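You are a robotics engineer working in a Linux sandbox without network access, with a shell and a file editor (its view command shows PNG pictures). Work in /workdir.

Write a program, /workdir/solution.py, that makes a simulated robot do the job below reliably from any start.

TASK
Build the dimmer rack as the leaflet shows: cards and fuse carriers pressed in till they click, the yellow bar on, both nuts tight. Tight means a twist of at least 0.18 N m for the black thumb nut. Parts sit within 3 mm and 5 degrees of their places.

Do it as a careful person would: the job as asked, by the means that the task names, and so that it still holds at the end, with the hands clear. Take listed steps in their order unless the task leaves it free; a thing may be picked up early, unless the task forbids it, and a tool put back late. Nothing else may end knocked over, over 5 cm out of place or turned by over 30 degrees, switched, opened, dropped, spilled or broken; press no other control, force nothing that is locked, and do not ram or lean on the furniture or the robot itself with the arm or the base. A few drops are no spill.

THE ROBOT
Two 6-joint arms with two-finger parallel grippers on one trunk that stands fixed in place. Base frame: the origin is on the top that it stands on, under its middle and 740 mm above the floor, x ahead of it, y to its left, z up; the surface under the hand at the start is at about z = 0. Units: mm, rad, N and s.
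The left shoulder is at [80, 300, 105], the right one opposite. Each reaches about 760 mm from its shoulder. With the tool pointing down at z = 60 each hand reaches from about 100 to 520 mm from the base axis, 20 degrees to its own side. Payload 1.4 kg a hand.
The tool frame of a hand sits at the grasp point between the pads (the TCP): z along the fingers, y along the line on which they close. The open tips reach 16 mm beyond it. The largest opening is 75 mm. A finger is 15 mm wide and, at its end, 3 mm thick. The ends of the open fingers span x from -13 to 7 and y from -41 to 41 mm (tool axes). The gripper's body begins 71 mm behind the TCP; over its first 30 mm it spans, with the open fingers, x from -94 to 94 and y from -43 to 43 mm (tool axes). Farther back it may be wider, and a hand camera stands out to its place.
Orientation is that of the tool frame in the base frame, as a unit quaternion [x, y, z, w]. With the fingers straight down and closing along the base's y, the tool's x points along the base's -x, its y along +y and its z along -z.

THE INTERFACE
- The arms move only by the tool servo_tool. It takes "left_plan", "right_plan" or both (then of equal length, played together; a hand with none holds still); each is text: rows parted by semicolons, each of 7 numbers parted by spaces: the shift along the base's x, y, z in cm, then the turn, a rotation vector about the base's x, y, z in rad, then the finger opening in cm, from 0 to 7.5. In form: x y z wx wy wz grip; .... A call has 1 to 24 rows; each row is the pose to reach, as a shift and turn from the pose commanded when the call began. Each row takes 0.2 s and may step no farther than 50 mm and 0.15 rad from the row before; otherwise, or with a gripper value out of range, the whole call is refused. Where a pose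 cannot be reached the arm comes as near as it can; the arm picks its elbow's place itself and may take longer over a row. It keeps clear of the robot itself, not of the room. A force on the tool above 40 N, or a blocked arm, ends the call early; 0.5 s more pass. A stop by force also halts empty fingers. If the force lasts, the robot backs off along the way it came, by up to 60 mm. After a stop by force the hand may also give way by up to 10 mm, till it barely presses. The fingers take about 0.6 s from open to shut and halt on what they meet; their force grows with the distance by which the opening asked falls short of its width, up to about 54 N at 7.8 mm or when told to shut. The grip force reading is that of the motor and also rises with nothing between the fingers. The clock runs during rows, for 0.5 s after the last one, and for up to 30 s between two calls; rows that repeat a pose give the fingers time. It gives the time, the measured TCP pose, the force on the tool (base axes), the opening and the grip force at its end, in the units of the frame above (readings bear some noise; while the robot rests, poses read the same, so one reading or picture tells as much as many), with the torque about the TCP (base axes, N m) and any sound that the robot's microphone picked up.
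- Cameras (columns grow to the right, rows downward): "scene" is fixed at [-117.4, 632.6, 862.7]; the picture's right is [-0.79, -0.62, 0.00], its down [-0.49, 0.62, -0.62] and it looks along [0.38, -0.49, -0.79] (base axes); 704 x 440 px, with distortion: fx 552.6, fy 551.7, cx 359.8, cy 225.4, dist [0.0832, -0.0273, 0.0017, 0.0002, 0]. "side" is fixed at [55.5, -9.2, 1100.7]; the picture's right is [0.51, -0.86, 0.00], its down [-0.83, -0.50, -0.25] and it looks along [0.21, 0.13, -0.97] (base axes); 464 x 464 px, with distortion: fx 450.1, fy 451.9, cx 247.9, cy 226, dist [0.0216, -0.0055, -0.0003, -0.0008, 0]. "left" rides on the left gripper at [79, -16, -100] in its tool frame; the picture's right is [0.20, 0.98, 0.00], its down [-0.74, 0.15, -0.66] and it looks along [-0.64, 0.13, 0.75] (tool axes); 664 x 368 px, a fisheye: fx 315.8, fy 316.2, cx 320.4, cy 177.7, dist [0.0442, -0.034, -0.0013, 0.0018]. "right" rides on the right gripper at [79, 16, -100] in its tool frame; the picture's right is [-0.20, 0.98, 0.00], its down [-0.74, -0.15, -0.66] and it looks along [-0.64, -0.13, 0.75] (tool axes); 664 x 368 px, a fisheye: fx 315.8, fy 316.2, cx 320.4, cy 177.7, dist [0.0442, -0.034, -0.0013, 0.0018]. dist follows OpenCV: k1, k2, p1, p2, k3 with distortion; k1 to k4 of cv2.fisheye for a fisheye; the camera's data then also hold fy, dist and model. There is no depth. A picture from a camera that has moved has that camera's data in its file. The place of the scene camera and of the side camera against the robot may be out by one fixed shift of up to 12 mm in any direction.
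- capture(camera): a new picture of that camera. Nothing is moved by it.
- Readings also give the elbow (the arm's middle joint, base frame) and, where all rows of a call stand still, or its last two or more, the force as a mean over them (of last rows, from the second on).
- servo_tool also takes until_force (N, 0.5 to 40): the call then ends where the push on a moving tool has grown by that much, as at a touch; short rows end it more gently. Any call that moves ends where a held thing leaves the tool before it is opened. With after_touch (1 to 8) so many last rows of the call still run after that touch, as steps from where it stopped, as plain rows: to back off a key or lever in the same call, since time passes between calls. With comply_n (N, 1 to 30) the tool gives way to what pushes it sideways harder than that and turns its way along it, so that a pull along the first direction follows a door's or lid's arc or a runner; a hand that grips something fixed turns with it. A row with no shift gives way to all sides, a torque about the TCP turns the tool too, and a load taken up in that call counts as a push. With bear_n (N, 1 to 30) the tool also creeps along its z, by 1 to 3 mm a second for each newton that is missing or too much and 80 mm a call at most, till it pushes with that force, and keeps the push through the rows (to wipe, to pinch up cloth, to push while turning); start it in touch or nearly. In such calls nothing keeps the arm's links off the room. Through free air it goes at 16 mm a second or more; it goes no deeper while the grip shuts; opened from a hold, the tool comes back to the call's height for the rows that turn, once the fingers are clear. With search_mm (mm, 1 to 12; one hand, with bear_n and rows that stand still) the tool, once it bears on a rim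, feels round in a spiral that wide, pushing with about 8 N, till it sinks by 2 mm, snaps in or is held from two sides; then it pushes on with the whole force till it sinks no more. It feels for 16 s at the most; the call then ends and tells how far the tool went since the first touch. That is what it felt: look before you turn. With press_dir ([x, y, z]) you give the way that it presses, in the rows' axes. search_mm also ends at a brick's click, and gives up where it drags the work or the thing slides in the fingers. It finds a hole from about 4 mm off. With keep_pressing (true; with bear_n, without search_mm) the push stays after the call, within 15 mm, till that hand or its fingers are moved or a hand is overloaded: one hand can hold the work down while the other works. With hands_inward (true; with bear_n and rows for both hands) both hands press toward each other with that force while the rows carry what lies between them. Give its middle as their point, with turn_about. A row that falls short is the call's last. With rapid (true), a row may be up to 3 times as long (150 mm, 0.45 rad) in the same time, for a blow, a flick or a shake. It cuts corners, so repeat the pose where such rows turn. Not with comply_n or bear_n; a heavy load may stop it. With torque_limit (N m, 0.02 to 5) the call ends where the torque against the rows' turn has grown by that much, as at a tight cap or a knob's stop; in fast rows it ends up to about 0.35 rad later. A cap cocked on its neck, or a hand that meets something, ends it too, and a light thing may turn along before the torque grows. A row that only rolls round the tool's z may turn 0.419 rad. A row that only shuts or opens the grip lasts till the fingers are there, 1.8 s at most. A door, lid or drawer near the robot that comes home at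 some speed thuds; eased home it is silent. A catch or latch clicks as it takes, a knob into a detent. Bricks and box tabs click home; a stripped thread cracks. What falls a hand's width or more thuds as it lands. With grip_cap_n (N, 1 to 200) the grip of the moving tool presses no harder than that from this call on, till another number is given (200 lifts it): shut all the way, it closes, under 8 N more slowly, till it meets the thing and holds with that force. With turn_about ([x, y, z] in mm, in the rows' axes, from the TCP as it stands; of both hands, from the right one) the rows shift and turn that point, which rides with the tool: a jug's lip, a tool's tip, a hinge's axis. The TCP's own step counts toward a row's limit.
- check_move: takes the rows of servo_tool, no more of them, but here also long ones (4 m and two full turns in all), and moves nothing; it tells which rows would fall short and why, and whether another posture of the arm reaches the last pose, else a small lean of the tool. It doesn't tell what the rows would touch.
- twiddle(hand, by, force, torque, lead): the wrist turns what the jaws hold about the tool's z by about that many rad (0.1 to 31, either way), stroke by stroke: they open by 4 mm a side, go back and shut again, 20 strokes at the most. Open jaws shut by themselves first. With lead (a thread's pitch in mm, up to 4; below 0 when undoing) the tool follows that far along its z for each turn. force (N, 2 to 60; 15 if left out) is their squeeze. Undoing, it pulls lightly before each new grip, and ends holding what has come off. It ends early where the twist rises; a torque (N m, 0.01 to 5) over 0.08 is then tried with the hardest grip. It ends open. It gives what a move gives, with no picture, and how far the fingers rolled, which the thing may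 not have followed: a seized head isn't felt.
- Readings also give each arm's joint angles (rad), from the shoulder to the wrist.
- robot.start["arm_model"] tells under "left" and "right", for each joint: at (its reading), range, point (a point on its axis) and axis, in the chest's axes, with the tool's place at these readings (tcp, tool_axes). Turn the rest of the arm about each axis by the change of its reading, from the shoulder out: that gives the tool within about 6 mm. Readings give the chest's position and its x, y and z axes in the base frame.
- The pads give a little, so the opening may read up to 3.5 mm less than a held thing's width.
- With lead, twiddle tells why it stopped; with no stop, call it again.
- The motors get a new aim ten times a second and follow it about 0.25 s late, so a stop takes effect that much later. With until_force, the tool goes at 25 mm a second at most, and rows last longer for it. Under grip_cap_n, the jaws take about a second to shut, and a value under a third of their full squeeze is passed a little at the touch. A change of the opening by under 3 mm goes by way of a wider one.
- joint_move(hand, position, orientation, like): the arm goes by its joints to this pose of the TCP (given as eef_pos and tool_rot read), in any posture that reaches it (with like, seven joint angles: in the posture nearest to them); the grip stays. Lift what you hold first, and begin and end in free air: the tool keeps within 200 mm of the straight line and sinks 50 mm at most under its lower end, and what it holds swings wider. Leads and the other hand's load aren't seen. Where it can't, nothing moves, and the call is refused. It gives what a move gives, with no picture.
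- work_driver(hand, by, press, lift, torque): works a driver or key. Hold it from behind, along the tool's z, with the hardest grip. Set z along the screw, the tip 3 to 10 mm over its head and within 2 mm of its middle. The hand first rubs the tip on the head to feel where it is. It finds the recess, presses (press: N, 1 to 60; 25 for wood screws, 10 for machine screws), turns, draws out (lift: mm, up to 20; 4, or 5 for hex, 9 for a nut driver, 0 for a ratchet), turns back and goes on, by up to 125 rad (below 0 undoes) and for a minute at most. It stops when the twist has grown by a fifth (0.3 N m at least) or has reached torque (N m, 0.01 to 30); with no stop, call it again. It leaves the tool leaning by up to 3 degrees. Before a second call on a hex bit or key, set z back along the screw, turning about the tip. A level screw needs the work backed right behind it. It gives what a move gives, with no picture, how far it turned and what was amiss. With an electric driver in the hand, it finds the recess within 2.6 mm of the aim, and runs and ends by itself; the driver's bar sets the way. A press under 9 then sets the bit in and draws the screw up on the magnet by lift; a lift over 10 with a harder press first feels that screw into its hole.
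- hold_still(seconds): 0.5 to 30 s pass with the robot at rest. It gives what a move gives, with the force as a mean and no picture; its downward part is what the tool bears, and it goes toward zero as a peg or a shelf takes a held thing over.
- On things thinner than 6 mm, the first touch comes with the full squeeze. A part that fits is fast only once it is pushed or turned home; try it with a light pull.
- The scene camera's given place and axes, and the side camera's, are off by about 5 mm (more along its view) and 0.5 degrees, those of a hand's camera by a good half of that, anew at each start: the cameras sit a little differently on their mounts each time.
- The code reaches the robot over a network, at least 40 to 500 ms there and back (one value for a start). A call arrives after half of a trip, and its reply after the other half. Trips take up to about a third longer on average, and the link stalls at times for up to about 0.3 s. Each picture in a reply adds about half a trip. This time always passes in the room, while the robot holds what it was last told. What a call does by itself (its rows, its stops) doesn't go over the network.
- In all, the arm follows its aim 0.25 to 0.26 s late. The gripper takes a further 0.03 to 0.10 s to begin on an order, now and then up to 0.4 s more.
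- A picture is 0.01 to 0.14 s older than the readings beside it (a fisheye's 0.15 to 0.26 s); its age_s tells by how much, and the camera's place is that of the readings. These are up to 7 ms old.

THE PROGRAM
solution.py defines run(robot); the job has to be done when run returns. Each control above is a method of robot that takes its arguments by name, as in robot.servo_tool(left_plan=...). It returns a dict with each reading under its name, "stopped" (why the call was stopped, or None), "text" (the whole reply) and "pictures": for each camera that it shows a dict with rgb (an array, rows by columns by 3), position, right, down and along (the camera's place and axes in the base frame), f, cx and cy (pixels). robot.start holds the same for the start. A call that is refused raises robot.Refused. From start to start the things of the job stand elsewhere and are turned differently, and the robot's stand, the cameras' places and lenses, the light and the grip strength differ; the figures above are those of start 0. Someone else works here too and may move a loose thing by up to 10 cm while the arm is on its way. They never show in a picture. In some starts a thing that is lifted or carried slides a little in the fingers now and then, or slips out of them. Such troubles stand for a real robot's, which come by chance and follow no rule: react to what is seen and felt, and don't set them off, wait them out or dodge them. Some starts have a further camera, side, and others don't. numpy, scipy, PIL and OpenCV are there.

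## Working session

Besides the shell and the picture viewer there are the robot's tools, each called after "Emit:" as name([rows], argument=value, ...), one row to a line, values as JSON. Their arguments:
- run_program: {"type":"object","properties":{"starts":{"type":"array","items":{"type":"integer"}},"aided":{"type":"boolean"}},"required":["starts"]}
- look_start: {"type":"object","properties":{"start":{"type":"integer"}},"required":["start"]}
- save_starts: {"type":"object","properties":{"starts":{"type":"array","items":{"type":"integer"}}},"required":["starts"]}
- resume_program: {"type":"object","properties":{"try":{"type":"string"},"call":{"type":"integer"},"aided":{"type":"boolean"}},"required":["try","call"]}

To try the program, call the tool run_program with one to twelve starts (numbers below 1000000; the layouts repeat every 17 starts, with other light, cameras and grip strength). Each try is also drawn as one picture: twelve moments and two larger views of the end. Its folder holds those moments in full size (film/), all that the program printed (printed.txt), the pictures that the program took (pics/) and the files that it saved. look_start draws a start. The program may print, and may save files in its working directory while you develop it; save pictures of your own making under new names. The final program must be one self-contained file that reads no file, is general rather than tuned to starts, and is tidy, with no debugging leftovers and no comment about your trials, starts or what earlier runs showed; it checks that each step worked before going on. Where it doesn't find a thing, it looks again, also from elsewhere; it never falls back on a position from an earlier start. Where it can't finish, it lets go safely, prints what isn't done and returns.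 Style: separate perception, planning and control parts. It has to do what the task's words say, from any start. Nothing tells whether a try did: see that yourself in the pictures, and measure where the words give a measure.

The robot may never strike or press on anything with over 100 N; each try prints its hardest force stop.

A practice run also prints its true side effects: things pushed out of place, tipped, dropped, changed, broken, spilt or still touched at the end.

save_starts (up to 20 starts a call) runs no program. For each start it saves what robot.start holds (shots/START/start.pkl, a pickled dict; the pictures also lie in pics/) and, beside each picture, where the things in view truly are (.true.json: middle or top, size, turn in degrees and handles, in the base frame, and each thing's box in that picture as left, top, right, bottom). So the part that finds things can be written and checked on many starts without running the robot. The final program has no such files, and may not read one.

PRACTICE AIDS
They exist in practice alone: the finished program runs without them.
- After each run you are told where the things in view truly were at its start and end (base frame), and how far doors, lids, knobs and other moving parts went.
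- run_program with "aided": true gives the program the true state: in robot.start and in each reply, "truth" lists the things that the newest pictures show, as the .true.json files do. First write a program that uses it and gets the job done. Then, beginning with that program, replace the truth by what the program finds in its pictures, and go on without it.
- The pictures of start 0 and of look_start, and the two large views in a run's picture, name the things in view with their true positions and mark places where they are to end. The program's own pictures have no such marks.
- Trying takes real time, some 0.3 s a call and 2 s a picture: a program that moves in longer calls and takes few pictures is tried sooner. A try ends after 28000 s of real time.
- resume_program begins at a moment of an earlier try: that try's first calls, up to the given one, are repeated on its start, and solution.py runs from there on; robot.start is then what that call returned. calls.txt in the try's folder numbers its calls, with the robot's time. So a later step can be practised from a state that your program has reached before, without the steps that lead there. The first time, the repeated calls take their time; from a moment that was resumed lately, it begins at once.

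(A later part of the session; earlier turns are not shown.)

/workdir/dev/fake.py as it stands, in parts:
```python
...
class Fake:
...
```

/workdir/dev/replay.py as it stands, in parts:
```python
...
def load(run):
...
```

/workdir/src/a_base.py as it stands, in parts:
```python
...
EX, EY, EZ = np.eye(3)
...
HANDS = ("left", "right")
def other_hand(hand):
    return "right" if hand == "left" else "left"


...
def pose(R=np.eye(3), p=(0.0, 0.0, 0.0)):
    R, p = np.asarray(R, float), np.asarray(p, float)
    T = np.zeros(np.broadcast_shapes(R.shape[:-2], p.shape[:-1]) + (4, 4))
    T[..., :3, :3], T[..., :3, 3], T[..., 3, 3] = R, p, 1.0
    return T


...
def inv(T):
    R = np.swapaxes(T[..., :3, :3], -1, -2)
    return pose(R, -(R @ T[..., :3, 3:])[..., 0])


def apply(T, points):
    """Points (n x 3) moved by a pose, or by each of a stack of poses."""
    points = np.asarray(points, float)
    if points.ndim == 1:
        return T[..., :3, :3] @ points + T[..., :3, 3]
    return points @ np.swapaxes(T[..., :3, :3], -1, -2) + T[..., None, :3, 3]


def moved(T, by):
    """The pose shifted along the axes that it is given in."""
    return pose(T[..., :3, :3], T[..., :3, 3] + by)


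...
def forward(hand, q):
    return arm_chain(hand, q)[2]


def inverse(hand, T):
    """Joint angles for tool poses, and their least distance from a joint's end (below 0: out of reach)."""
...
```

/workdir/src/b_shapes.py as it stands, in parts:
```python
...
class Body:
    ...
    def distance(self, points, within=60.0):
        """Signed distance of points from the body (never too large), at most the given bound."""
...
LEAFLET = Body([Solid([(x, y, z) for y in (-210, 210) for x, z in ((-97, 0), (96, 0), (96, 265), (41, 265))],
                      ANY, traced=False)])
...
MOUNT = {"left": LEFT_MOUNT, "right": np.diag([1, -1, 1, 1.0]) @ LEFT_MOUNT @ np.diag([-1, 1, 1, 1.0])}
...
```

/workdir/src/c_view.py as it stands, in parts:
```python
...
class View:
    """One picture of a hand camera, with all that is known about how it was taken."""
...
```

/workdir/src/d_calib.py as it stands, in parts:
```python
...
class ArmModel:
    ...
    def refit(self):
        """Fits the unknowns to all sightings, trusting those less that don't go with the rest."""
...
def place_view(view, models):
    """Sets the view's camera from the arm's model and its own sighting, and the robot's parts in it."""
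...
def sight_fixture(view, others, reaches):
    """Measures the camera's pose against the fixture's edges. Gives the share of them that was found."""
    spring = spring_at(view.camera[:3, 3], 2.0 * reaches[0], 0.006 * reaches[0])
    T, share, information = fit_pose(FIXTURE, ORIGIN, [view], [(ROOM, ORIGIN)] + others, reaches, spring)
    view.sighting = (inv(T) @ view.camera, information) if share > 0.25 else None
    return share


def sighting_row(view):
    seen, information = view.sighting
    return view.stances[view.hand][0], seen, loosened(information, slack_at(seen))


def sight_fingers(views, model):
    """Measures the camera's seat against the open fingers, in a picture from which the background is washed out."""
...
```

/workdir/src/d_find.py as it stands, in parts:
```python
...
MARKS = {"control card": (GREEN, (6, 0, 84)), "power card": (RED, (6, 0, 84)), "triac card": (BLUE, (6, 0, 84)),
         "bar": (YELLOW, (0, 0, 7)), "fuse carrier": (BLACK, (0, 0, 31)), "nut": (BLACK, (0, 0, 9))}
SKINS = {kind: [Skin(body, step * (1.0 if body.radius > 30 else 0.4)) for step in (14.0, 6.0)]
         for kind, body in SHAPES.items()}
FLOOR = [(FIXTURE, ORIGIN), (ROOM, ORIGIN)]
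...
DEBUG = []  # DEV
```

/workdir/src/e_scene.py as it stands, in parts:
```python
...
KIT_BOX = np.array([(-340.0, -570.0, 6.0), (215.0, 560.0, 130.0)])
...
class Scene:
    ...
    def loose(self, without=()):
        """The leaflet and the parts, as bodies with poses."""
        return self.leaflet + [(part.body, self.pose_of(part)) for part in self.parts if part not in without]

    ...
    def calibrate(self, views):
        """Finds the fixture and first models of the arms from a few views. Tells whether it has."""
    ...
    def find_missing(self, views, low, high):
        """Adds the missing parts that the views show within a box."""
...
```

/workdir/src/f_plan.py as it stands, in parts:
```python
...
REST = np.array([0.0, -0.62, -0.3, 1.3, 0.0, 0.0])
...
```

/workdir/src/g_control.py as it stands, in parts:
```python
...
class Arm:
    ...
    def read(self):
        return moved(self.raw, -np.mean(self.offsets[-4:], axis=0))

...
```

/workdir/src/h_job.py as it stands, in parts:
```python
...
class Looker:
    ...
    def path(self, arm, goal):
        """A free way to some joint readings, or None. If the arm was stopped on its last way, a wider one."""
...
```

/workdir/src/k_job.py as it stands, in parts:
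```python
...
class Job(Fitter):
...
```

```bash
cd /workdir; cat src/d_find.py
```

```text
# =====================================================================================
# Perception, part 3: finding the loose parts in several views at once
# =====================================================================================

# The colour that gives each kind away, and where on the part it lies.
MARKS = {"control card": (GREEN, (6, 0, 84)), "power card": (RED, (6, 0, 84)), "triac card": (BLUE, (6, 0, 84)),
         "bar": (YELLOW, (0, 0, 7)), "fuse carrier": (BLACK, (0, 0, 31)), "nut": (BLACK, (0, 0, 9))}
SKINS = {kind: [Skin(body, step * (1.0 if body.radius > 30 else 0.4)) for step in (14.0, 6.0)]
         for kind, body in SHAPES.items()}
FLOOR = [(FIXTURE, ORIGIN), (ROOM, ORIGIN)]


def above_floor(points):
    on_board = (abs(points[..., 0]) < 148) & (abs(points[..., 1]) < 378)
    return points[..., 2] - BOARD_TOP * on_board


def find_leaflet(clues, rng):
    """The pose of the leaflet on its stand behind the board, by its white page against the mat."""
    page = Skin(LEAFLET, 16.0, lambda points, normals, areas: (normals[:, 0] < -0.5) & (points[:, 2] < 90))
    page.colours[:] = BOARD

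    def placement(states):
        return pose(axis_turn(2, states[:, 2]), np.c_[states[:, :2], np.zeros(len(states))])

    def score(states):
        return sum(clue.weigh(page, inv(clue.view.camera) @ placement(states))[0] for clue in clues)

    guesses = np.array([(x, y, 0.0) for x in range(250, 331, 20) for y in range(-200, 201, 25)])
    rounds = [(3, 20, 1.0), (1, 40, 0.7), (1, 40, 0.5), (1, 40, 0.3)]
    return placement(evolve(score, guesses, np.add, np.array([10, 15, 0.05]), rounds, rng)[0])[0]


def shown_best(clues, point, count):
    """The views that have a point nearest and in plain sight."""
    around = point + np.r_[np.eye(3), -np.eye(3)[:2], [(0, 0, 0)]] * 12.0
    marks = []
    for clue in clues:
        cell, span = clue.cells(*apply(inv(clue.view.camera), around).T)
        marks.append(((span < clue.depth.ravel()[cell] + 4) / np.maximum(span, 200) ** 2).sum())
    return [clues[k] for k in np.argsort(marks)[::-1][:count] if marks[k] > 0]


def support(kind, poses, clues, fine=1):
    """How much better the views are explained with such a part at each of the poses, and over how many cells."""
    weighed = [clue.weigh(SKINS[kind][fine], inv(clue.view.camera) @ poses) for clue in clues]
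    return np.sum(weighed, axis=0) if clues else np.zeros((2, len(poses)))


def seeds(clues, colour, low, high, tried):
    """The places within a box at which most views show a colour that nothing known explains."""
    step = 6.0 if colour == BLACK else 8.0
    grid = np.float32(np.stack(np.meshgrid(*map(np.arange, low, high, [step] * 3), indexing="ij"), axis=-1))
    points, total, weights = grid.reshape(-1, 3), 0.0, 1.0
    for clue in clues:
        to_camera = np.float32(inv(clue.view.camera))
        cell, span = clue.cells(*(to_camera[:3, :3] @ points.T + to_camera[:3, 3:]))
        weight = (span < clue.depth.ravel()[cell] + 4) * np.minimum(350 / span, 1) ** 2
        gain = np.maximum(clue.gain(cell, colour), clue.gain(cell, ORANGE) if colour == BLACK else -1.5)
        total, weights = total + weight * np.maximum(gain, -1.5), weights + weight
    in_rack = (abs(points[:, 0] - SLOT_X) < 56) & (abs(points[:, 1]) < 120) & (points[:, 2] < GUIDE_TOP - 10)
    total = ndimage.uniform_filter((total / weights * ~in_rack).reshape(grid.shape[:3]), 2)
    peaks = np.flatnonzero((total == ndimage.maximum_filter(total, 5)) & (total > 0.25))
    return [point for point in points[peaks[np.argsort(-total.ravel()[peaks])]] - step / 2
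            if all(np.linalg.norm(point - old) > 10 for old in tried)]


def starts_at(kind, seed, rng):
    """All ways in which a part might lie with its mark at a place."""
    mark = np.array(MARKS[kind][1], float)
    if kind == "bar":
        turns = axis_turn(2, np.arange(60) * math.pi / 60)[:, None] @ axis_turn(1, np.arange(2) * math.pi / 2)
        return (pose(turns.reshape(-1, 1, 3, 3), seed)
                @ pose(p=np.outer(np.arange(-100, 101, 25), EY) - mark)).reshape(-1, 4, 4)
    turns = Rotation.random(1500 if kind in CARDS else 150, rng).as_matrix()
    poses = pose(np.r_[turns, axis_turn(2, np.arange(12) * math.pi / 6)], seed) @ shift(*-mark)
    return poses[np.argsort(abs(above_floor(apply(poses, SHAPES[kind].corners)).min(axis=1) - 2))[:700]]


def unlike(kind, poses, count):
    """The first few poses that differ clearly from all before them."""
    axes = poses[:, :3, 2:3] if kind in ROUND else poses[:, :3, :3]
    kept = []
    for k in range(len(poses)):
        if len(kept) < count and all((axes[k] * axes[j]).sum(axis=0).min() < 0.93 for j in kept):
            kept.append(k)
    return poses[kept]


def search_poses(kind, starts, clues, rng, resting=True):
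    """A few unlike poses, near those given, that explain the views well."""
    body, mark = SHAPES[kind], np.array(MARKS[kind][1], float)
    probes, size = body.corners[ConvexHull(body.corners).vertices], np.ptp(body.corners, axis=0)

    def score(poses, fine=0):
        height = above_floor(apply(poses, probes)).min(axis=1) * resting
        gain, cells = support(kind, poses, clues, fine)
        return gain - cells * (0.1 * np.maximum(-height - 1.5, 0) + 0.05 * np.clip(height - 1.5, 0, 3))

    def vary(poses, steps):
        pivot = mark + rng.uniform(0, 1.3) * (body.middle - mark)
        return poses @ shift(*pivot) @ small(steps) @ shift(*-pivot)

    spread = np.r_[2.5 + 0.04 * size, np.minimum(20 / np.maximum(np.roll(size, 1), np.roll(size, 2)), 0.3)]
    poses = unlike(kind, evolve(score, starts, vary, spread, [(40, 10, 1.0)], rng)[0], 14)
    poses = evolve(score, poses, vary, spread, [(14, 16, 0.9), (10, 20, 0.7), (7, 24, 0.6), (7, 24, 0.4)], rng)[0]
    return evolve(lambda poses: score(poses, 1), unlike(kind, poses, 3), vary, spread,
                  [(3, 16, 0.4), (3, 16, 0.3), (3, 16, 0.2), (2, 20, 0.15)], rng)[0]


def slid_poses(kind, T, pads, across, clues, rng):
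    """A few unlike poses into which a held part may have slid or turned between the pads, and that explain
    the views well. Across the pads it may be out by so much."""
    spread, tied = np.array([4, across, 4, 0.02, 0.12, 0.02]), [1, 3, 5]

    def poses(states):
        return pads @ small(states) @ inv(pads) @ T

    def score(states):
        gain, cells = support(kind, poses(states), clues)
        return gain - 0.04 * cells * ((states / spread)[:, tied] ** 2).sum(axis=1)

    starts = rng.normal(0, 1, (300, 6)) * spread
    starts[120:, 4] = rng.uniform(-math.pi, math.pi, 180)
    rounds = [(24, 12, 0.8), (16, 16, 0.5), (12, 16, 0.3), (12, 16, 0.15)]
    return unlike(kind, poses(evolve(score, starts, np.add, spread, rounds, rng)[0]), 3)


def lookalikes(kind, T):
    """Poses in which a round part looks much as it does at the given one: turned end for end about its grip,
    and resting there on either end, on its side, or leaning."""
    mark = np.array(MARKS[kind][1], float)
    turns = [axis_turn(2, np.arange(count) * 2 * math.pi / count) @ axis_turn(0, math.radians(tilt))
             for tilt, count in ((0, 1), (180, 1), (90, 12), (45, 8), (135, 8))]
    resting = pose(np.concatenate(turns), apply(T, mark)) @ shift(*-mark)
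    height = above_floor(apply(resting, SHAPES[kind].corners)).min(axis=1)
    return np.r_[[T @ shift(*mark) @ spin(EX, math.pi) @ shift(*-mark)],
                 moved(resting, -np.outer(height * (height < 30), EZ))]


def guesses_at(kind, seed, clues, others, rng):
    if not clues:
        return []
    poses = search_poses(kind, starts_at(kind, seed, rng), clues, rng)
    if kind in ROUND:
        poses = np.r_[poses, lookalikes(kind, poses[0])[:None if kind == "nut" else 2]]
    if kind == "bar":
        # Its ends are alike: it is read the way round that needs the least turn to its place.
        poses = poses @ spin(EZ, math.pi * (poses[:, 1, 1] < 0))
    return [Guess(kind, T, clues, others) for T in poses]


class Guess:
    """A part as some views suggest it: fitted to their edges, and rated by these and by their colours."""

    def __init__(self, kind, T, clues, others, spring=None, rest=None, reaches=(6, 4, 2.5, 2)):
        self.kind, self.body, self.clues = kind, SHAPES[kind], clues
        spring = spring_at(self.body.middle, 4.0, 0.15) if spring is None else spring
        self.T, self.share, information = fit_pose(
            self.body, T, [clue.view for clue in clues[:5]], FLOOR + others, reaches, spring, rest)
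        self.information = information + spring
        self.weigh()

    def weigh(self):
        gain, self.cells = support(self.kind, self.T[None], self.clues)[:, 0]
        self.gain = gain / (self.cells + 10)
        self.merit = (self.gain + 0.3) * self.share ** 1.5 * self.cells ** 0.25

    @property
    def sound(self):
        """Whether it is good enough to be believed on its own."""
        return self.gain > 0.7 and self.share > (0.63 if self.kind in ROUND else 0.55)

    @property
    def likely(self):
        """Whether it is good enough to be believed where such a part is expected."""
        return self.gain > 0.4 and self.share > 0.35 or self.gain > -0.1 and self.share > 0.6


def plausible(guess, things):
    """Whether a guess rests on something without being sunk in it. The leaflet's pictures of parts don't."""
    skin = SKINS[guess.kind][1]
    lowered = moved(guess.T, -np.outer((0, 4, 8, 12), EZ))
    away = np.min([body.distance(apply(inv(T) @ lowered, skin.points))
                   for body, T in FLOOR + things if body is not LEAFLET], axis=0)
    return away[1:].min() < 1 and np.mean(away[0, skin.colours == MARKS[guess.kind][0]] < -2) < 0.1


def find_parts(clues, wanted, known, low, high, rng):
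    """Finds as many parts of each kind as are wanted within a box, the plainest first."""
    found, wanted, others = [], dict(wanted), list(known)
    for clue in clues:
        clue.explain(known)
    for kinds in (CARDS + ("bar",), ("fuse carrier", "nut")):
        tried = []
        for _ in range(3):
            guesses = []
            for colour in sorted({MARKS[kind][0] for kind in kinds if wanted.get(kind)}):
                rivals = [kind for kind in kinds if MARKS[kind][0] == colour]
                count = sum(wanted.get(kind, 0) for kind in rivals) + 2
                for seed in seeds(clues, colour, low, high, tried if colour == BLACK else [])[:count]:
                    tried.append(seed)
                    guesses += [guess for kind in rivals
                                for guess in guesses_at(kind, seed, shown_best(clues, seed, 7), others, rng)]
            DEBUG.append([(g.kind, apply(g.T, g.body.middle).round(), round(np.degrees(np.arccos(g.T[2, 2]))), round(g.gain, 2), round(g.share, 2), round(g.cells), round(g.merit, 1)) for g in guesses])  # DEV
            while guesses:
                best = max(guesses, key=lambda guess: guess.merit * guess.sound)
                guesses = [guess for guess in guesses if guess is not best and guess.sound]
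                if best.sound and wanted.get(best.kind) and plausible(best, others):
                    found.append(best)
                    wanted[best.kind] -= 1
                    others.append((best.body, best.T))
                    for clue in clues:
                        clue.explain(others)
                    for guess in guesses:
                        guess.weigh()
            if not any(wanted.get(kind) for kind in kinds):
                break
    return found
DEBUG = []  # DEV
```

```bash
cd /workdir; cat dev/load.py dev/fake.py | head -60; cat src/c_view.py | sed -n 1,140p
```

```text
import glob,pickle,sys,os,time
for _f in sorted(glob.glob('/workdir/src/*.py')): exec(compile(open(_f).read(),_f,'exec'))
np.set_printoptions(precision=2,suppress=True,linewidth=200)
exec(open('/workdir/dev/fake.py').read())
log=print
def describe(G,g):
    T=G.T[g];return 'w%.0f@%s z%s x%s'%(G.width[g],apply(T,(0,0,10)).round(),T[:3,2].round(1),T[:3,0].round(1))
# a robot that only follows its rows, to test the planning offline
import pickle
class Fake:
    class Refused(Exception): pass
    def __init__(s,start):
        s.start=pickle.load(open(f'/workdir/shots/{start}/start.pkl','rb'));s.T={h:pose(Rotation.from_quat(s.start[h+'_tool_rot']).as_matrix(),s.start[h+'_eef_pos']) for h in HANDS};s.gap={h:75. for h in HANDS};s.n=0
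    def rep(s):
        r={'stopped':None,'text':''}
        for h in HANDS: r.update({h+'_tool_rot':Rotation.from_matrix(s.T[h][:3,:3]).as_quat(),h+'_eef_pos':s.T[h][:3,3],h+'_finger_gap':s.gap[h],h+'_force':[0,0,0],h+'_ft_torque':[0,0,0]})
        return r
    def servo_tool(s,**kw):
        for h in HANDS:
            if h+'_plan' in kw:
                R=np.array([[float(x) for x in r.split()] for r in kw[h+'_plan'].split(';')]);assert len(R)<=24;s.n+=len(R)
                P=pose(rot(R[:,3:6])@s.T[h][:3,:3],s.T[h][:3,3]+R[:,:3]*10);d,a=gap_between(np.r_[[s.T[h]],P[:-1]],P);assert d.max()<=50 and a.max()<=.15,(d,a)
                s.T[h]=P[-1];s.gap[h]=R[-1,6]*10
        return s.rep()
    def capture(s,camera):
        C=s.T[camera]@MOUNT[camera];p=dict(s.start['pictures'][camera]);p.update(right=C[:3,0],down=C[:3,1],along=C[:3,2],position=C[:3,3]);return {'pictures':{camera:p}}


# =====================================================================================
# Perception, part 1: pictures of the hand cameras, their colours and their edges
# =====================================================================================

# Colours as blobs in (log red / green, log blue / green, log green), the board being white:
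# colour, weight, middle, spread of each, and the three correlations.
COLOUR_BLOBS = np.array([
    (BOARD, 0.05, 0.06, -0.20, -0.04, 0.029, 0.086, 0.14, -0.70, -0.18, 0.16),
    (BOARD, 0.95, 0.00, 0.00, -0.03, 0.020, 0.021, 0.17, -0.01, 0.02, 0.08),
    (BOARD, 0.03, -0.04, -0.02, -0.80, 0.050, 0.045, 0.35, 0.00, 0.00, 0.00),
    (MAT, 0.96, -0.29, 0.24, -0.35, 0.027, 0.022, 0.15, -0.16, 0.03, 0.02),
    (MAT, 0.04, -0.30, 0.21, -1.00, 0.050, 0.045, 0.35, 0.00, 0.00, 0.00),
    (GREY, 0.09, -0.12, 0.06, -1.64, 0.071, 0.063, 0.27, 0.56, 0.23, 0.08),
    (GREY, 0.91, -0.03, 0.07, -0.82, 0.029, 0.036, 0.32, -0.21, 0.22, 0.15),
    (BLACK, 0.26, -0.15, 0.14, -1.74, 0.100, 0.101, 0.32, -0.29, -0.10, 0.08),
    (BLACK, 0.74, 0.00, 0.03, -1.28, 0.033, 0.036, 0.29, 0.00, 0.05, 0.30),
    (BLUE, 0.08, -0.56, 0.43, -1.38, 0.138, 0.069, 0.25, 0.10, -0.11, 0.13),
    (BLUE, 0.92, -0.42, 0.47, -0.77, 0.094, 0.054, 0.27, -0.78, 0.44, -0.29),
    (RED, 0.16, 0.87, -0.13, -1.56, 0.110, 0.094, 0.29, -0.01, -0.46, 0.04),
    (RED, 0.84, 0.83, -0.06, -1.00, 0.136, 0.044, 0.31, -0.61, -0.73, 0.56),
    (GREEN, 0.09, -0.51, -0.39, -1.16, 0.117, 0.070, 0.34, -0.06, 0.41, -0.14),
    (GREEN, 0.91, -0.55, -0.42, -0.57, 0.087, 0.062, 0.20, 0.85, 0.39, 0.40),
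    (PCB, 0.06, -0.90, -0.28, -0.74, 0.189, 0.148, 0.17, 0.82, 0.42, 0.36),
    (PCB, 0.76, -0.60, -0.33, -0.60, 0.150, 0.058, 0.17, 0.78, 0.29, 0.22),
    (PCB, 0.18, -0.25, -0.14, -0.41, 0.136, 0.093, 0.36, 0.92, 0.81, 0.80),
    (YELLOW, 0.13, 0.17, -0.87, -0.53, 0.025, 0.158, 0.20, -0.44, -0.03, 0.22),
    (YELLOW, 0.87, 0.16, -0.76, 0.04, 0.021, 0.126, 0.12, -0.37, -0.11, 0.25),
    (GOLD, 0.85, 0.19, -0.54, -0.29, 0.037, 0.068, 0.31, -0.57, -0.07, 0.01),
    (GOLD, 0.15, 0.05, -0.33, 0.46, 0.050, 0.114, 0.11, -0.63, -0.45, 0.31),
    (ORANGE, 0.80, 0.49, -0.60, -0.50, 0.055, 0.142, 0.29, -0.75, 0.02, 0.00),
    (ORANGE, 0.20, 0.41, -0.37, -1.50, 0.065, 0.170, 0.28, -0.60, 0.00, 0.00),
    (PINK, 1.00, 0.39, 0.08, -0.55, 0.037, 0.024, 0.35, 0.12, -0.40, 0.24),
    (METAL, 0.36, -0.07, 0.08, -0.69, 0.067, 0.056, 0.25, -0.83, 0.68, -0.65),
    (METAL, 0.64, 0.02, 0.00, -0.16, 0.025, 0.031, 0.33, -0.23, 0.07, 0.47),
    (HOLE, 1.00, 0.05, -0.20, -1.80, 0.100, 0.350, 0.55, -0.70, 0.30, -0.30),
])
COLOUR_SHARES = np.float32([0.25, 0.25, 0.15, 0.1, 0.03, 0.02, 0.02, 0.08, 0.02, 0.01, 0.01, 0.01, 0.02, 0.01])
GRAZING = 0.12  # Faces seen this flat mirror the room.


def colour_features(rgb, white):
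    logs = np.log(np.asarray(rgb, np.float32) / np.float32(white) + np.float32(0.05))
    return np.stack([logs[..., 0] - logs[..., 1], logs[..., 2] - logs[..., 1], logs[..., 1]], axis=-1)


def colour_likelihood(rgb, white):
    """How well pixels fit each colour; the last entry stands for an unknown colour."""
    features = colour_features(rgb, white).reshape(-1, 3)
    fits = np.zeros((ANY + 1, len(features)), np.float32)
    for colour, weight, *rest in COLOUR_BLOBS:
        a, b, c = rest[6:]
        root = np.linalg.cholesky(np.array([[1, a, b], [a, 1, c], [b, c, 1]]) * np.outer(rest[3:6], rest[3:6]))
        off = np.float32(np.linalg.inv(root)) @ (features - np.float32(rest[:3])).T
        tail = 1 / (1 + (off * off).sum(axis=0) / 5)
        fits[int(colour)] += np.float32(weight / root.diagonal().prod()) * (tail * tail) ** 2
    fits[ANY] = COLOUR_SHARES @ fits[:ANY] + 0.3
    return fits.T.reshape(np.shape(rgb)[:-1] + (ANY + 1,))


class Lens:
    """A fisheye lens."""

    def __init__(self, picture):
        self.focal = np.array([picture["f"], picture["fy"]], np.float32)
        self.centre = np.array([picture["cx"], picture["cy"]], np.float32)
        self.k = [np.float32(k) for k in picture["dist"]]
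        self.size = np.array(picture["rgb"].shape[1::-1])
        cells = np.stack(np.meshgrid(*(np.arange(n // 2) for n in self.size)), axis=-1) * 2 + 0.5
        self.cell_rays, self.cell_used = self.rays(cells).astype(np.float32), self.sees(cells)

    def stretch(self, angle):
        s, k = angle * angle, self.k
        return 1 + s * (k[0] + s * (k[1] + s * (k[2] + s * k[3])))

    def project(self, points):
        out = np.sqrt(points[..., 0] ** 2 + points[..., 1] ** 2) + 1e-6
        angle = np.minimum(np.arctan2(out, points[..., 2]), 1.5)
        return self.centre + self.focal * points[..., :2] * (angle * self.stretch(angle) / out)[..., None]

    def rays(self, pixels):
        flat = (pixels - self.centre) / self.focal
        out = angle = np.linalg.norm(flat, axis=-1, keepdims=True) + 1e-9
        for _ in range(5):
            angle = out / self.stretch(angle)
        return np.concatenate([flat / out * np.sin(angle), np.cos(angle)], axis=-1)

    def sees(self, pixels, border=3):
        return ((pixels > border) & (pixels < self.size - 1 - border)).all(axis=-1) & (
            np.linalg.norm((pixels - self.centre) / self.focal, axis=-1) < 1.0)


def cast(things, origin, rays):
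    """Depth, colour and face number where rays first meet any of the things (pairs of body and pose)."""
    depth, colour, face = np.full(len(rays), np.inf), np.full(len(rays), ANY), np.full(len(rays), -1)
    for number, (body, T) in enumerate(things):
        reach, met = body.cast(apply(inv(T), origin), rays @ T[:3, :3])
        nearer = reach < depth
        depth[nearer], colour[nearer] = reach[nearer], body.colours[met[nearer]]
        face[nearer] = 10000 * number + met[nearer]
    return depth, colour, face


class View:
    """One picture of a hand camera, with all that is known about how it was taken."""

    def __init__(self, rgb, lens, hand, stances):
        self.rgb, self.lens, self.hand, self.stances = rgb, lens, hand, stances
        self.white, self.camera, self.robot_parts, self.sighting = None, ORIGIN, [], None

    def sample(self, pixels):
        return cv2.remap(self.rgb.astype(np.float32), pixels.astype(np.float32), None, cv2.INTER_LINEAR,
                         borderMode=cv2.BORDER_REPLICATE)

    def outline(self, body, T, others):
        """The body's edge points that should show: index, pixel, normal, colours on both sides."""
        to_camera = inv(self.camera) @ T
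        points = apply(to_camera, body.edge)
        facing = np.einsum("ijk,ik->ij", body.sides, unit(inv(to_camera)[:3, 3] - body.edge)) > 0
        pixels = self.lens.project(points)
        along = self.lens.project(points + body.tangent @ to_camera[:3, :3].T) - pixels
        clear = np.linalg.norm(along, axis=1) * np.linalg.norm(points, axis=1) > 0.3 * self.lens.focal[0]
        index = np.flatnonzero(clear & self.lens.sees(pixels) & facing.any(axis=1)
                               & ~(body.smooth & facing.all(axis=1)))
        pixels, normals = pixels[index], unit(along[index]) @ [[0, 1], [-1, 0]]
        probes = pixels + np.multiply.outer([0, -0.9, 0.9], normals)
        depth, colour, face = (a.reshape(3, -1) for a in cast(
            [(body, T)] + list(others) + self.robot_parts, self.camera[:3, 3],
            self.lens.rays(probes.reshape(-1, 2)) @ self.camera[:3, :3].T))
        span = np.linalg.norm(points[index], axis=1)
        shown = (depth[0] > span - 0.6) & (depth[1:].min(axis=0) > span - 12) & (face[1] != face[2])
        return index[shown], pixels[shown], normals[shown], colour[1:, shown].T

    def find_edges(self, body, T, others, reach):
        """Seeks the body's edges within so many pixels. Gives for each edge point its place on the body,
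        the plane through the camera on which it was seen, and how good the match is (0 to 1)."""
        index, pixels, normals, colours = self.outline(body, T, others)
        if not len(index):
            return np.zeros((0, 3)), np.zeros((0, 3)), np.zeros(0)
```

```bash
cd /workdir; cat > tmp/sh.py <<'E'
import sys,glob,cv2,numpy as np
run,a,b,st=sys.argv[1],int(sys.argv[2]),int(sys.argv[3]),int(sys.argv[4])
fs=[f for f in sorted(glob.glob(f'/workdir/runs/{run}/pics/*.png')) if 'left' in f or 'right' in f][2:]
print(len(fs));fs=fs[a:b:st] if b else fs[a::st]
ims=[]
for f in fs:
    im=cv2.imread(f)[::-1,::-1];im=cv2.resize((255*(im/255)**.8).astype(np.uint8),None,fx=.72,fy=.72,interpolation=cv2.INTER_AREA);cv2.putText(im,f.split('/')[-1][:-4],(5,20),0,.6,(0,255,255),2);ims.append(im)
while len(ims)%4: ims.append(ims[0]*0)
cv2.imwrite('/workdir/tmp/a.png',np.vstack([np.hstack(ims[i:i+4]) for i in range(0,len(ims),4)]))
E
python3 tmp/sh.py 030_start6802 -16 0 1
```

```text
225
```

View /workdir/tmp/a.png

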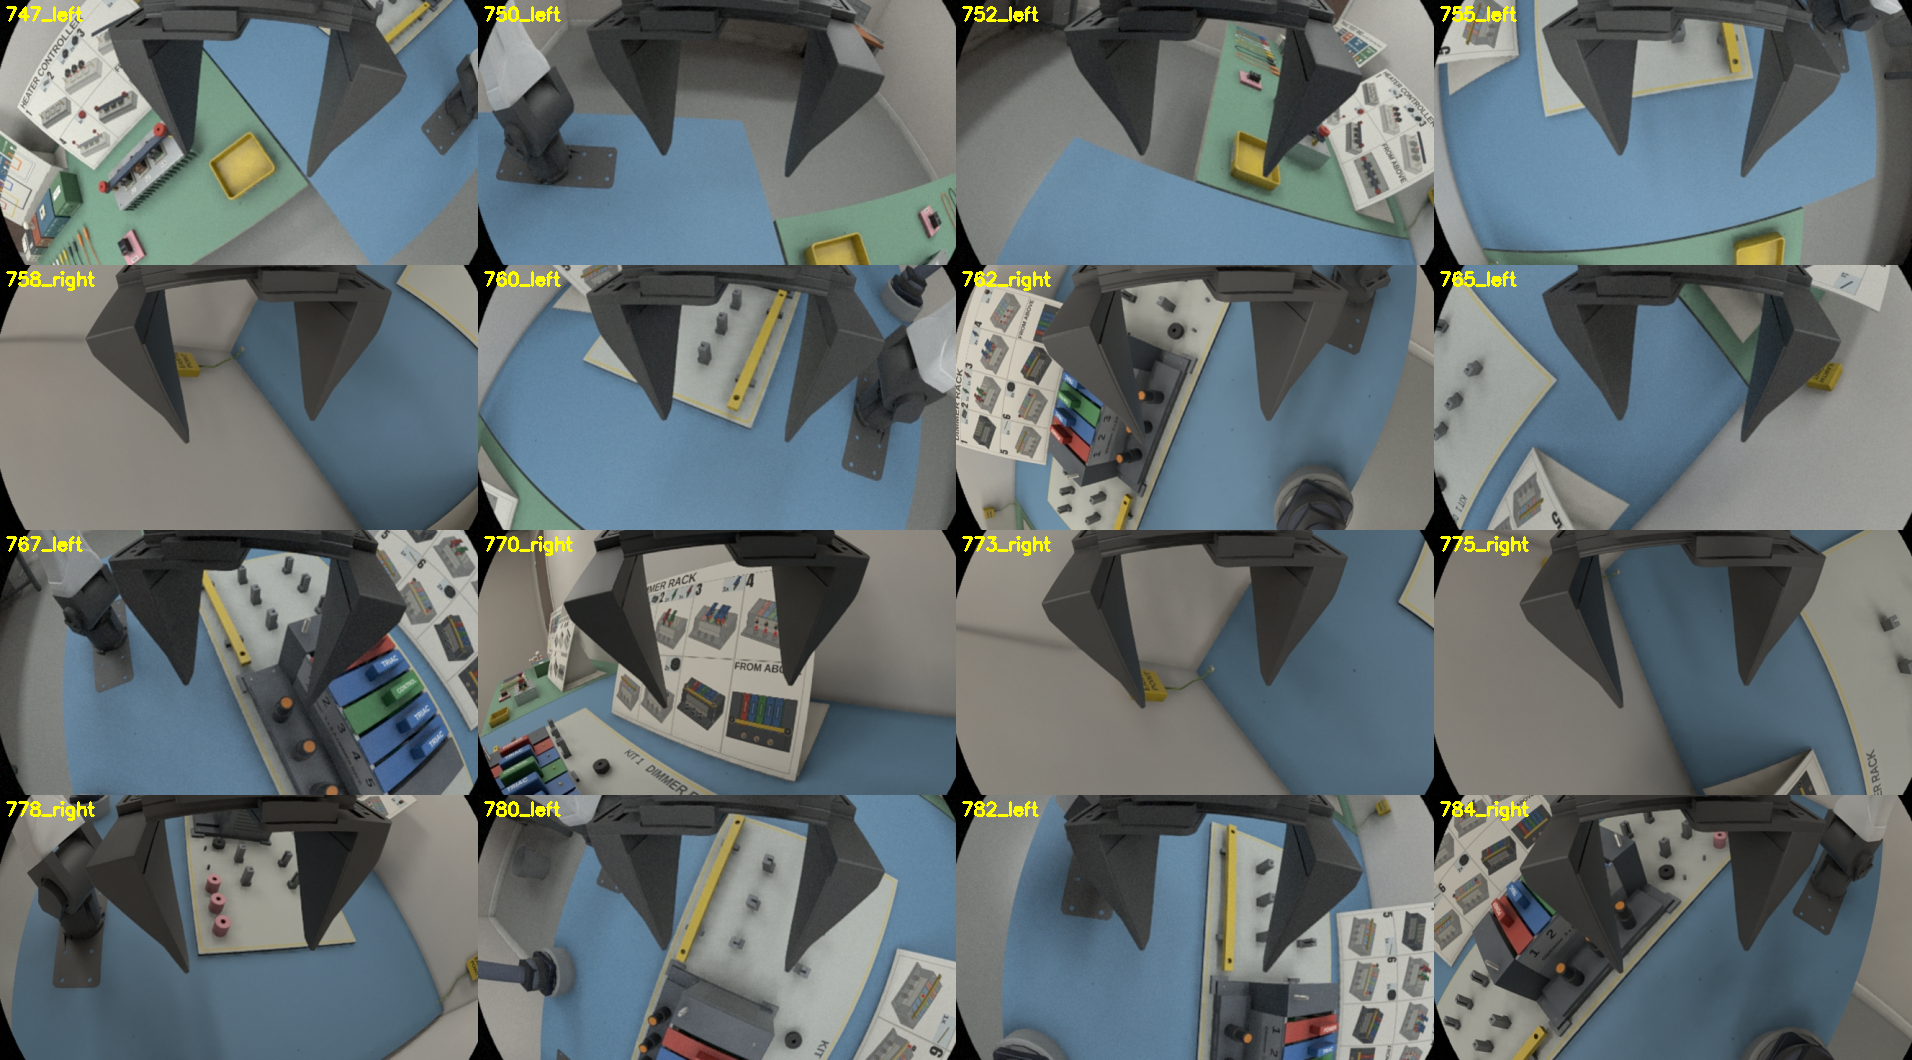

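```bash
cd /workdir; cat > dev/frompics.py <<'E'
# rebuilds the survey of a run without hooks from its pictures
exec(open('/workdir/dev/replay.py').read());import json
from PIL import Image
def pics_of(run):
    out=[]
    for f in sorted(glob.glob(f'/workdir/runs/{run}/pics/*.json')):
        n,h=os.path.basename(f)[:-5].split('_')
        if h in HANDS and int(n): out.append((int(n),h,f))
    return out
def q_of(h,f):
    c=json.load(open(f));axes=Rotation.from_matrix(np.array([c[k] for k in('right','down','along')]).T).as_matrix()
    return inverse(h,pose(axes,c['position'])@inv(MOUNT[h]))[0]
def view_of(sc,item,gap=75.,other=None):
    n,h,f=item;rgb=np.array(Image.open(f[:-4]+'png').convert('RGB'))
    v=View(rgb,sc.lens[h],h,{h:(q_of(h,f),gap),other_hand(h):(REST if other is None else other,75.)});v.white=sc.white.get(h);v.number=n;place_view(v,sc.models);return v
def sighted(sc,v):
    m=sc.models[v.hand];sight_fixture(v,sc.loose(),(8,5,3,2) if len(m.sightings)<8 else (5,3,2))
    if v.sighting: m.sightings.append(sighting_row(v));m.refit();place_view(v,sc.models)
    return v
def surveyed(run):
    robot=Fake(0)
    for h in HANDS:
        robot.start['pictures'][h].update(json.load(open(f'/workdir/runs/{run}/pics/000_{h}.json')))
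    job=Job(robot);sc=job.scene;P=pics_of(run);V=[view_of(sc,p) for p in P[:6]];assert sc.calibrate(V)
    for h in HANDS:
        V+=[sighted(sc,view_of(sc,p)) for p in P[6:18] if p[1]==h]
        sight_fingers([v for v in V if v.hand==h],sc.models[h]);sc.models[h].refit()
    for a in sc.arms.values(): a.raw=a.aim=forward(a.hand,REST)
    return job,sc,V,P
E
cat > tmp/e5.py <<'E'
exec(open('/workdir/dev/frompics.py').read())
job,sc,V,P=surveyed('030_start6802')
_p=plausible
def plausible(g,things):
    r=_p(g,things);skin=SKINS[g.kind][1];lowered=moved(g.T,-np.outer((0,4,8,12),EZ))
    away=np.min([b.distance(apply(inv(T)@lowered,skin.points)) for b,T in FLOOR+things if b is not LEAFLET],axis=0)
    print('plausible',g.kind,r,away.min(axis=1),np.mean(away[0,skin.colours==MARKS[g.kind][0]]<-2));return r
sc.find_missing(V,*KIT_BOX)
for d in DEBUG: print([g for g in d if g[0]=='bar'])
print([p[:2] for p in P[:50]])
E
python3 tmp/e5.py; sed -n 125,168p src/b_shapes.py
```

```text
plausible control card True [  0.92  -3.08  -7.08 -11.08] 0.0
plausible power card True [  0.17  -3.83  -7.83 -11.83] 0.0
plausible triac card True [ 0.22 -3.78 -3.98 -4.  ] 0.0
plausible bar True [-2.45 -3.89 -3.89 -3.63] 0.015625
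plausible triac card True [-0.97 -3.85 -4.46 -8.46] 0.0
plausible triac card True [ 0.75 -3.05 -3.95 -4.59] 0.0
plausible nut True [-0.08 -4.   -3.98 -4.08] 0.0
plausible fuse carrier True [  0.54  -3.46  -7.46 -11.46] 0.0
plausible fuse carrier True [  0.41  -3.59  -7.59 -11.59] 0.0
plausible fuse carrier True [  0.16  -3.84  -7.84 -11.84] 0.0
plausible nut True [-0.27 -4.   -3.98 -4.27] 0.0
   found control card [-168.37 -144.38   18.33] tilt 74 gain 2.45 share 0.93
   found power card [-158.77   61.7    31.02] tilt 53 gain 2.38 share 0.93
   found triac card [  97.59 -197.81   19.93] tilt 87 gain 2.26 share 0.87
   found bar [-119.8   252.42   23.33] tilt 3 gain 2.37 share 0.93
   found triac card [140.86 215.43  18.99] tilt 92 gain 2.25 share 0.87
   found triac card [ 31.97 331.03  37.62] tilt 78 gain 2.15 share 0.77
   found nut [ -88.02 -154.08   15.46] tilt 1 gain 2.19 share 0.91
   found fuse carrier [ -85.3  -441.42   20.54] tilt 0 gain 1.38 share 0.89
   found fuse carrier [ -34.18 -400.11   20.45] tilt 1 gain 1.39 share 0.88
   found fuse carrier [ -90.17 -392.24   20.17] tilt 0 gain 1.40 share 0.83
   found nut [79.09 90.24 15.38] tilt 2 gain 1.34 share 0.90
[('bar', array([-120.,  252.,   23.]), 2, np.float32(2.38), np.float64(0.92), 2880, np.float64(17.3)), ('bar', array([-120.,  252.,   23.]), 2, np.float32(2.38), np.float64(0.91), 2880, np.float64(17.1)), ('bar', array([-120.,  252.,   23.]), 3, np.float32(2.37), np.float64(0.93), 2878, np.float64(17.6)), ('bar', array([-120.,  252.,   23.]), 3, np.float32(2.37), np.float64(0.93), 2879, np.float64(17.6)), ('bar', array([-120.,  252.,   23.]), 1, np.float32(2.37), np.float64(0.91), 2159, np.float64(15.9)), ('bar', array([-120.,  252.,   23.]), 1, np.float32(2.37), np.float64(0.91), 2159, np.float64(15.8))]
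[]
[(7, 'left'), (11, 'left'), (15, 'left'), (21, 'right'), (23, 'right'), (26, 'right'), (31, 'left'), (35, 'left'), (38, 'left'), (40, 'left'), (43, 'left'), (45, 'left'), (49, 'right'), (53, 'right'), (57, 'right'), (60, 'right'), (64, 'right'), (68, 'right'), (73, 'right'), (85, 'right'), (88, 'right'), (93, 'left'), (106, 'left'), (114, 'right'), (115, 'left'), (118, 'left'), (119, 'right'), (121, 'left'), (122, 'right'), (137, 'left'), (138, 'right'), (140, 'left'), (150, 'left'), (154, 'left'), (157, 'right'), (165, 'right'), (172, 'left'), (173, 'right'), (175, 'right'), (176, 'left'), (178, 'right'), (179, 'left'), (181, 'right'), (182, 'left'), (196, 'right'), (197, 'left'), (200, 'left'), (210, 'left'), (213, 'left'), (217, 'right')]
        self.points, self.normals, self.colours = rows[:, :3], rows[:, 3:6], rows[:, 6].astype(np.int32)
        height, around = np.linspace(-0.995, 0.995, 200), np.arange(200) * 2.39996
        self.sides = np.c_[np.sqrt(1 - height ** 2)[:, None] * np.c_[np.cos(around), np.sin(around)], height]
        eyes = body.middle + 2000 * self.sides
        self.middle, self.areas = body.middle, rows[:, 7] * np.array(
            [body.cast(eye, unit(self.points + 0.3 * self.normals - eye))[0]
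             > np.linalg.norm(self.points - eye, axis=1) - 2 for eye in eyes])


SLOT_X, SLOT_Y, SEAT_Z = -24.0, (60.0, 30.0, 0.0, -30.0, -60.0), 22.0
RACK_TOP, GUIDE_TOP = 102.5, 100.0
STUDS, STUD_TOP = ((-68.0, 104.5), (-68.0, -104.5)), 123.0
SOCKETS, SOCKET_TOP = ((-112.0, 50.0), (-112.0, 0.0), (-112.0, -50.0)), 52.0
BOARD_TOP = 8.0
HANDLE, HANDLE_HALF = np.array([10.0, 0.0, 90.0]), np.array([21.7, 5.6, 10.0])


def fixture_solids():
    """The kitting board with its holders, and the rack's case on it."""
    solids = [box((-150, 150), (-380, 380), (0, BOARD_TOP), BLACK, top=BOARD),
              box((-132, 32), (-120, 120), (BOARD_TOP, 19), GREY),
              box((-130, -80), (-100, 100), (18, 28), GREY),
              box((-80, -76), (-80, 80), (18, GUIDE_TOP), GREY, top=METAL),
              box((28, 32), (-80, 80), (18, GUIDE_TOP), GREY, top=METAL),
              box((-76, 28), (-80, 80), (18, 20), PCB, traced=False)]
    for side in (1, -1):
        solids.append(box((-80, 32), (79.5 * side, 120 * side), (18, RACK_TOP), GREY))
        for x in ((-139, -112), (13, 39)):
            solids.append(box(x, (101 * side, 127 * side), (BOARD_TOP, 14), GREY, traced=False))
    solids += [cylinder(x, y, 2.8, (RACK_TOP, STUD_TOP), METAL, sides=12) for x, y in STUDS]
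    solids += [cylinder(x, y, 10.2, (28, SOCKET_TOP), BLACK) for x, y in SOCKETS]
    solids += [box(x, (y + side * 4, y + side * 8), (20, GUIDE_TOP), METAL)
               for y in SLOT_Y for side in (1, -1) for x in ((-76, -70.5), (22.5, 28))]
    solids += [box((x - 6, x + 6), (y - 6.6, y + 6.6), (BOARD_TOP, 44), GREY)
               for y in (310, 250, 190, -190, -250) for x in (45, -55)]
    solids += [box((-134, -106), (y - 4, y + 4), (BOARD_TOP, 22), GREY, traced=False) for y in (182, 322)]
    solids += [cylinder(-115, y, 11, (BOARD_TOP, 32), PINK) for y in (-265, -305, -345)]
    solids += [cylinder(-115, y, 2.5, (BOARD_TOP, 20), GREY, sides=8, traced=False) for y in (-165, -220)]
    return solids


def card_solids(colour, *components):
    """A card upright: x along its plate, y out of its solder side, z up from the end of its connector."""
    return [box((-50, 50), (-0.9, 0.9), (8, 78), PCB),
```

```bash
cd /workdir; sed -n '430,578p' runs/030_start6802/calls.txt | awk '{printf "%s:%s:%s ", $1,$2,substr($4,1,1)}'; python3 tmp/sh.py 030_start6802 112 132 1
```

```text
430:926.7:s 431:927.6:s 432:931.3:s 433:931.5:c 434:931.8:c 435:935.7:s 436:935.9:c 437:936.3:c 438:939.4:s 439:939.6:c 440:939.9:c 441:945.9:s 442:947.5:s 443:948.8:s 444:954.3:s 445:956.5:s 446:958.4:s 447:960.3:s 448:962.6:s 449:964.5:s 450:965.6:s 451:967.3:s 452:967.5:c 453:967.8:c 454:975.7:s 455:975.9:c 456:979.2:s 457:979.4:c 458:984.3:s 459:985.8:s 460:991.3:s 461:992.2:s 462:992.4:c 463:998.9:s 464:1000.8:s 465:1001.0:c 466:1006.9:s 467:1008.2:s 468:1008.4:c 469:1011.3:s 470:1011.4:c 471:1017.4:s 472:1020.4:s 473:1020.5:c 474:1023.7:s 475:1023.9:c 476:1027.8:s 477:1033.4:s 478:1034.3:s 479:1034.5:c 480:1041.1:s 481:1043.4:s 482:1043.6:c 483:1049.6:s 484:1051.3:s 485:1051.5:c 486:1057.4:s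 487:1059.1:s 488:1064.7:s 489:1066.2:s 490:1066.4:c 491:1072.9:s 492:1076.2:s 493:1076.4:c 494:1082.2:s 495:1082.4:c 496:1088.5:s 497:1094.0:s 498:1094.2:c 499:1098.8:s 500:1098.9:c 501:1101.6:s 502:1101.8:c 503:1104.9:s 504:1105.0:c 505:1111.1:s 506:1112.8:s 507:1113.0:c 508:1119.1:s 509:1120.5:s 510:1120.8:c 511:1125.8:s 512:1126.0:c 513:1128.9:s 514:1129.0:c 515:1135.1:s 516:1138.1:s 517:1138.3:c 518:1143.0:s 519:1143.2:c 520:1145.7:s 521:1145.9:c 522:1148.5:s 523:1148.7:c 524:1154.2:s 525:1154.3:c 526:1158.9:s 527:1159.1:c 528:1168.9:s 529:1170.6:s 530:1170.8:c 531:1174.8:s 532:1175.1:c 533:1180.1:s 534:1180.3:c 535:1184.2:s 536:1184.3:c 537:1186.8:s 538:1187.0:c 539:1189.9:s 540:1190.1:c 541:1193.2:s 542:1193.4:c 543:1196.3:s 544:1196.4:c 545:1204.0:s 546:1204.1:c 547:1206.6:s 548:1206.8:c 549:1212.7:s 550:1214.4:s 551:1214.7:c 552:1220.8:s 553:1221.7:s 554:1221.9:c 555:1227.7:s 556:1228.8:s 557:1229.0:c 558:1231.8:s 559:1232.0:c 560:1238.2:s 561:1239.5:s 562:1239.7:c 563:1243.5:s 564:1243.7:c 565:1248.7:s 566:1248.9:c 567:1255.0:s 568:1256.9:s 569:1257.1:c 570:1261.0:s 571:1266.5:s 572:1269.5:s 573:1269.6:c 574:1275.5:s 575:1277.4:s 576:1277.6:c 577:1281.0:s 578:1281.2:c 225
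```

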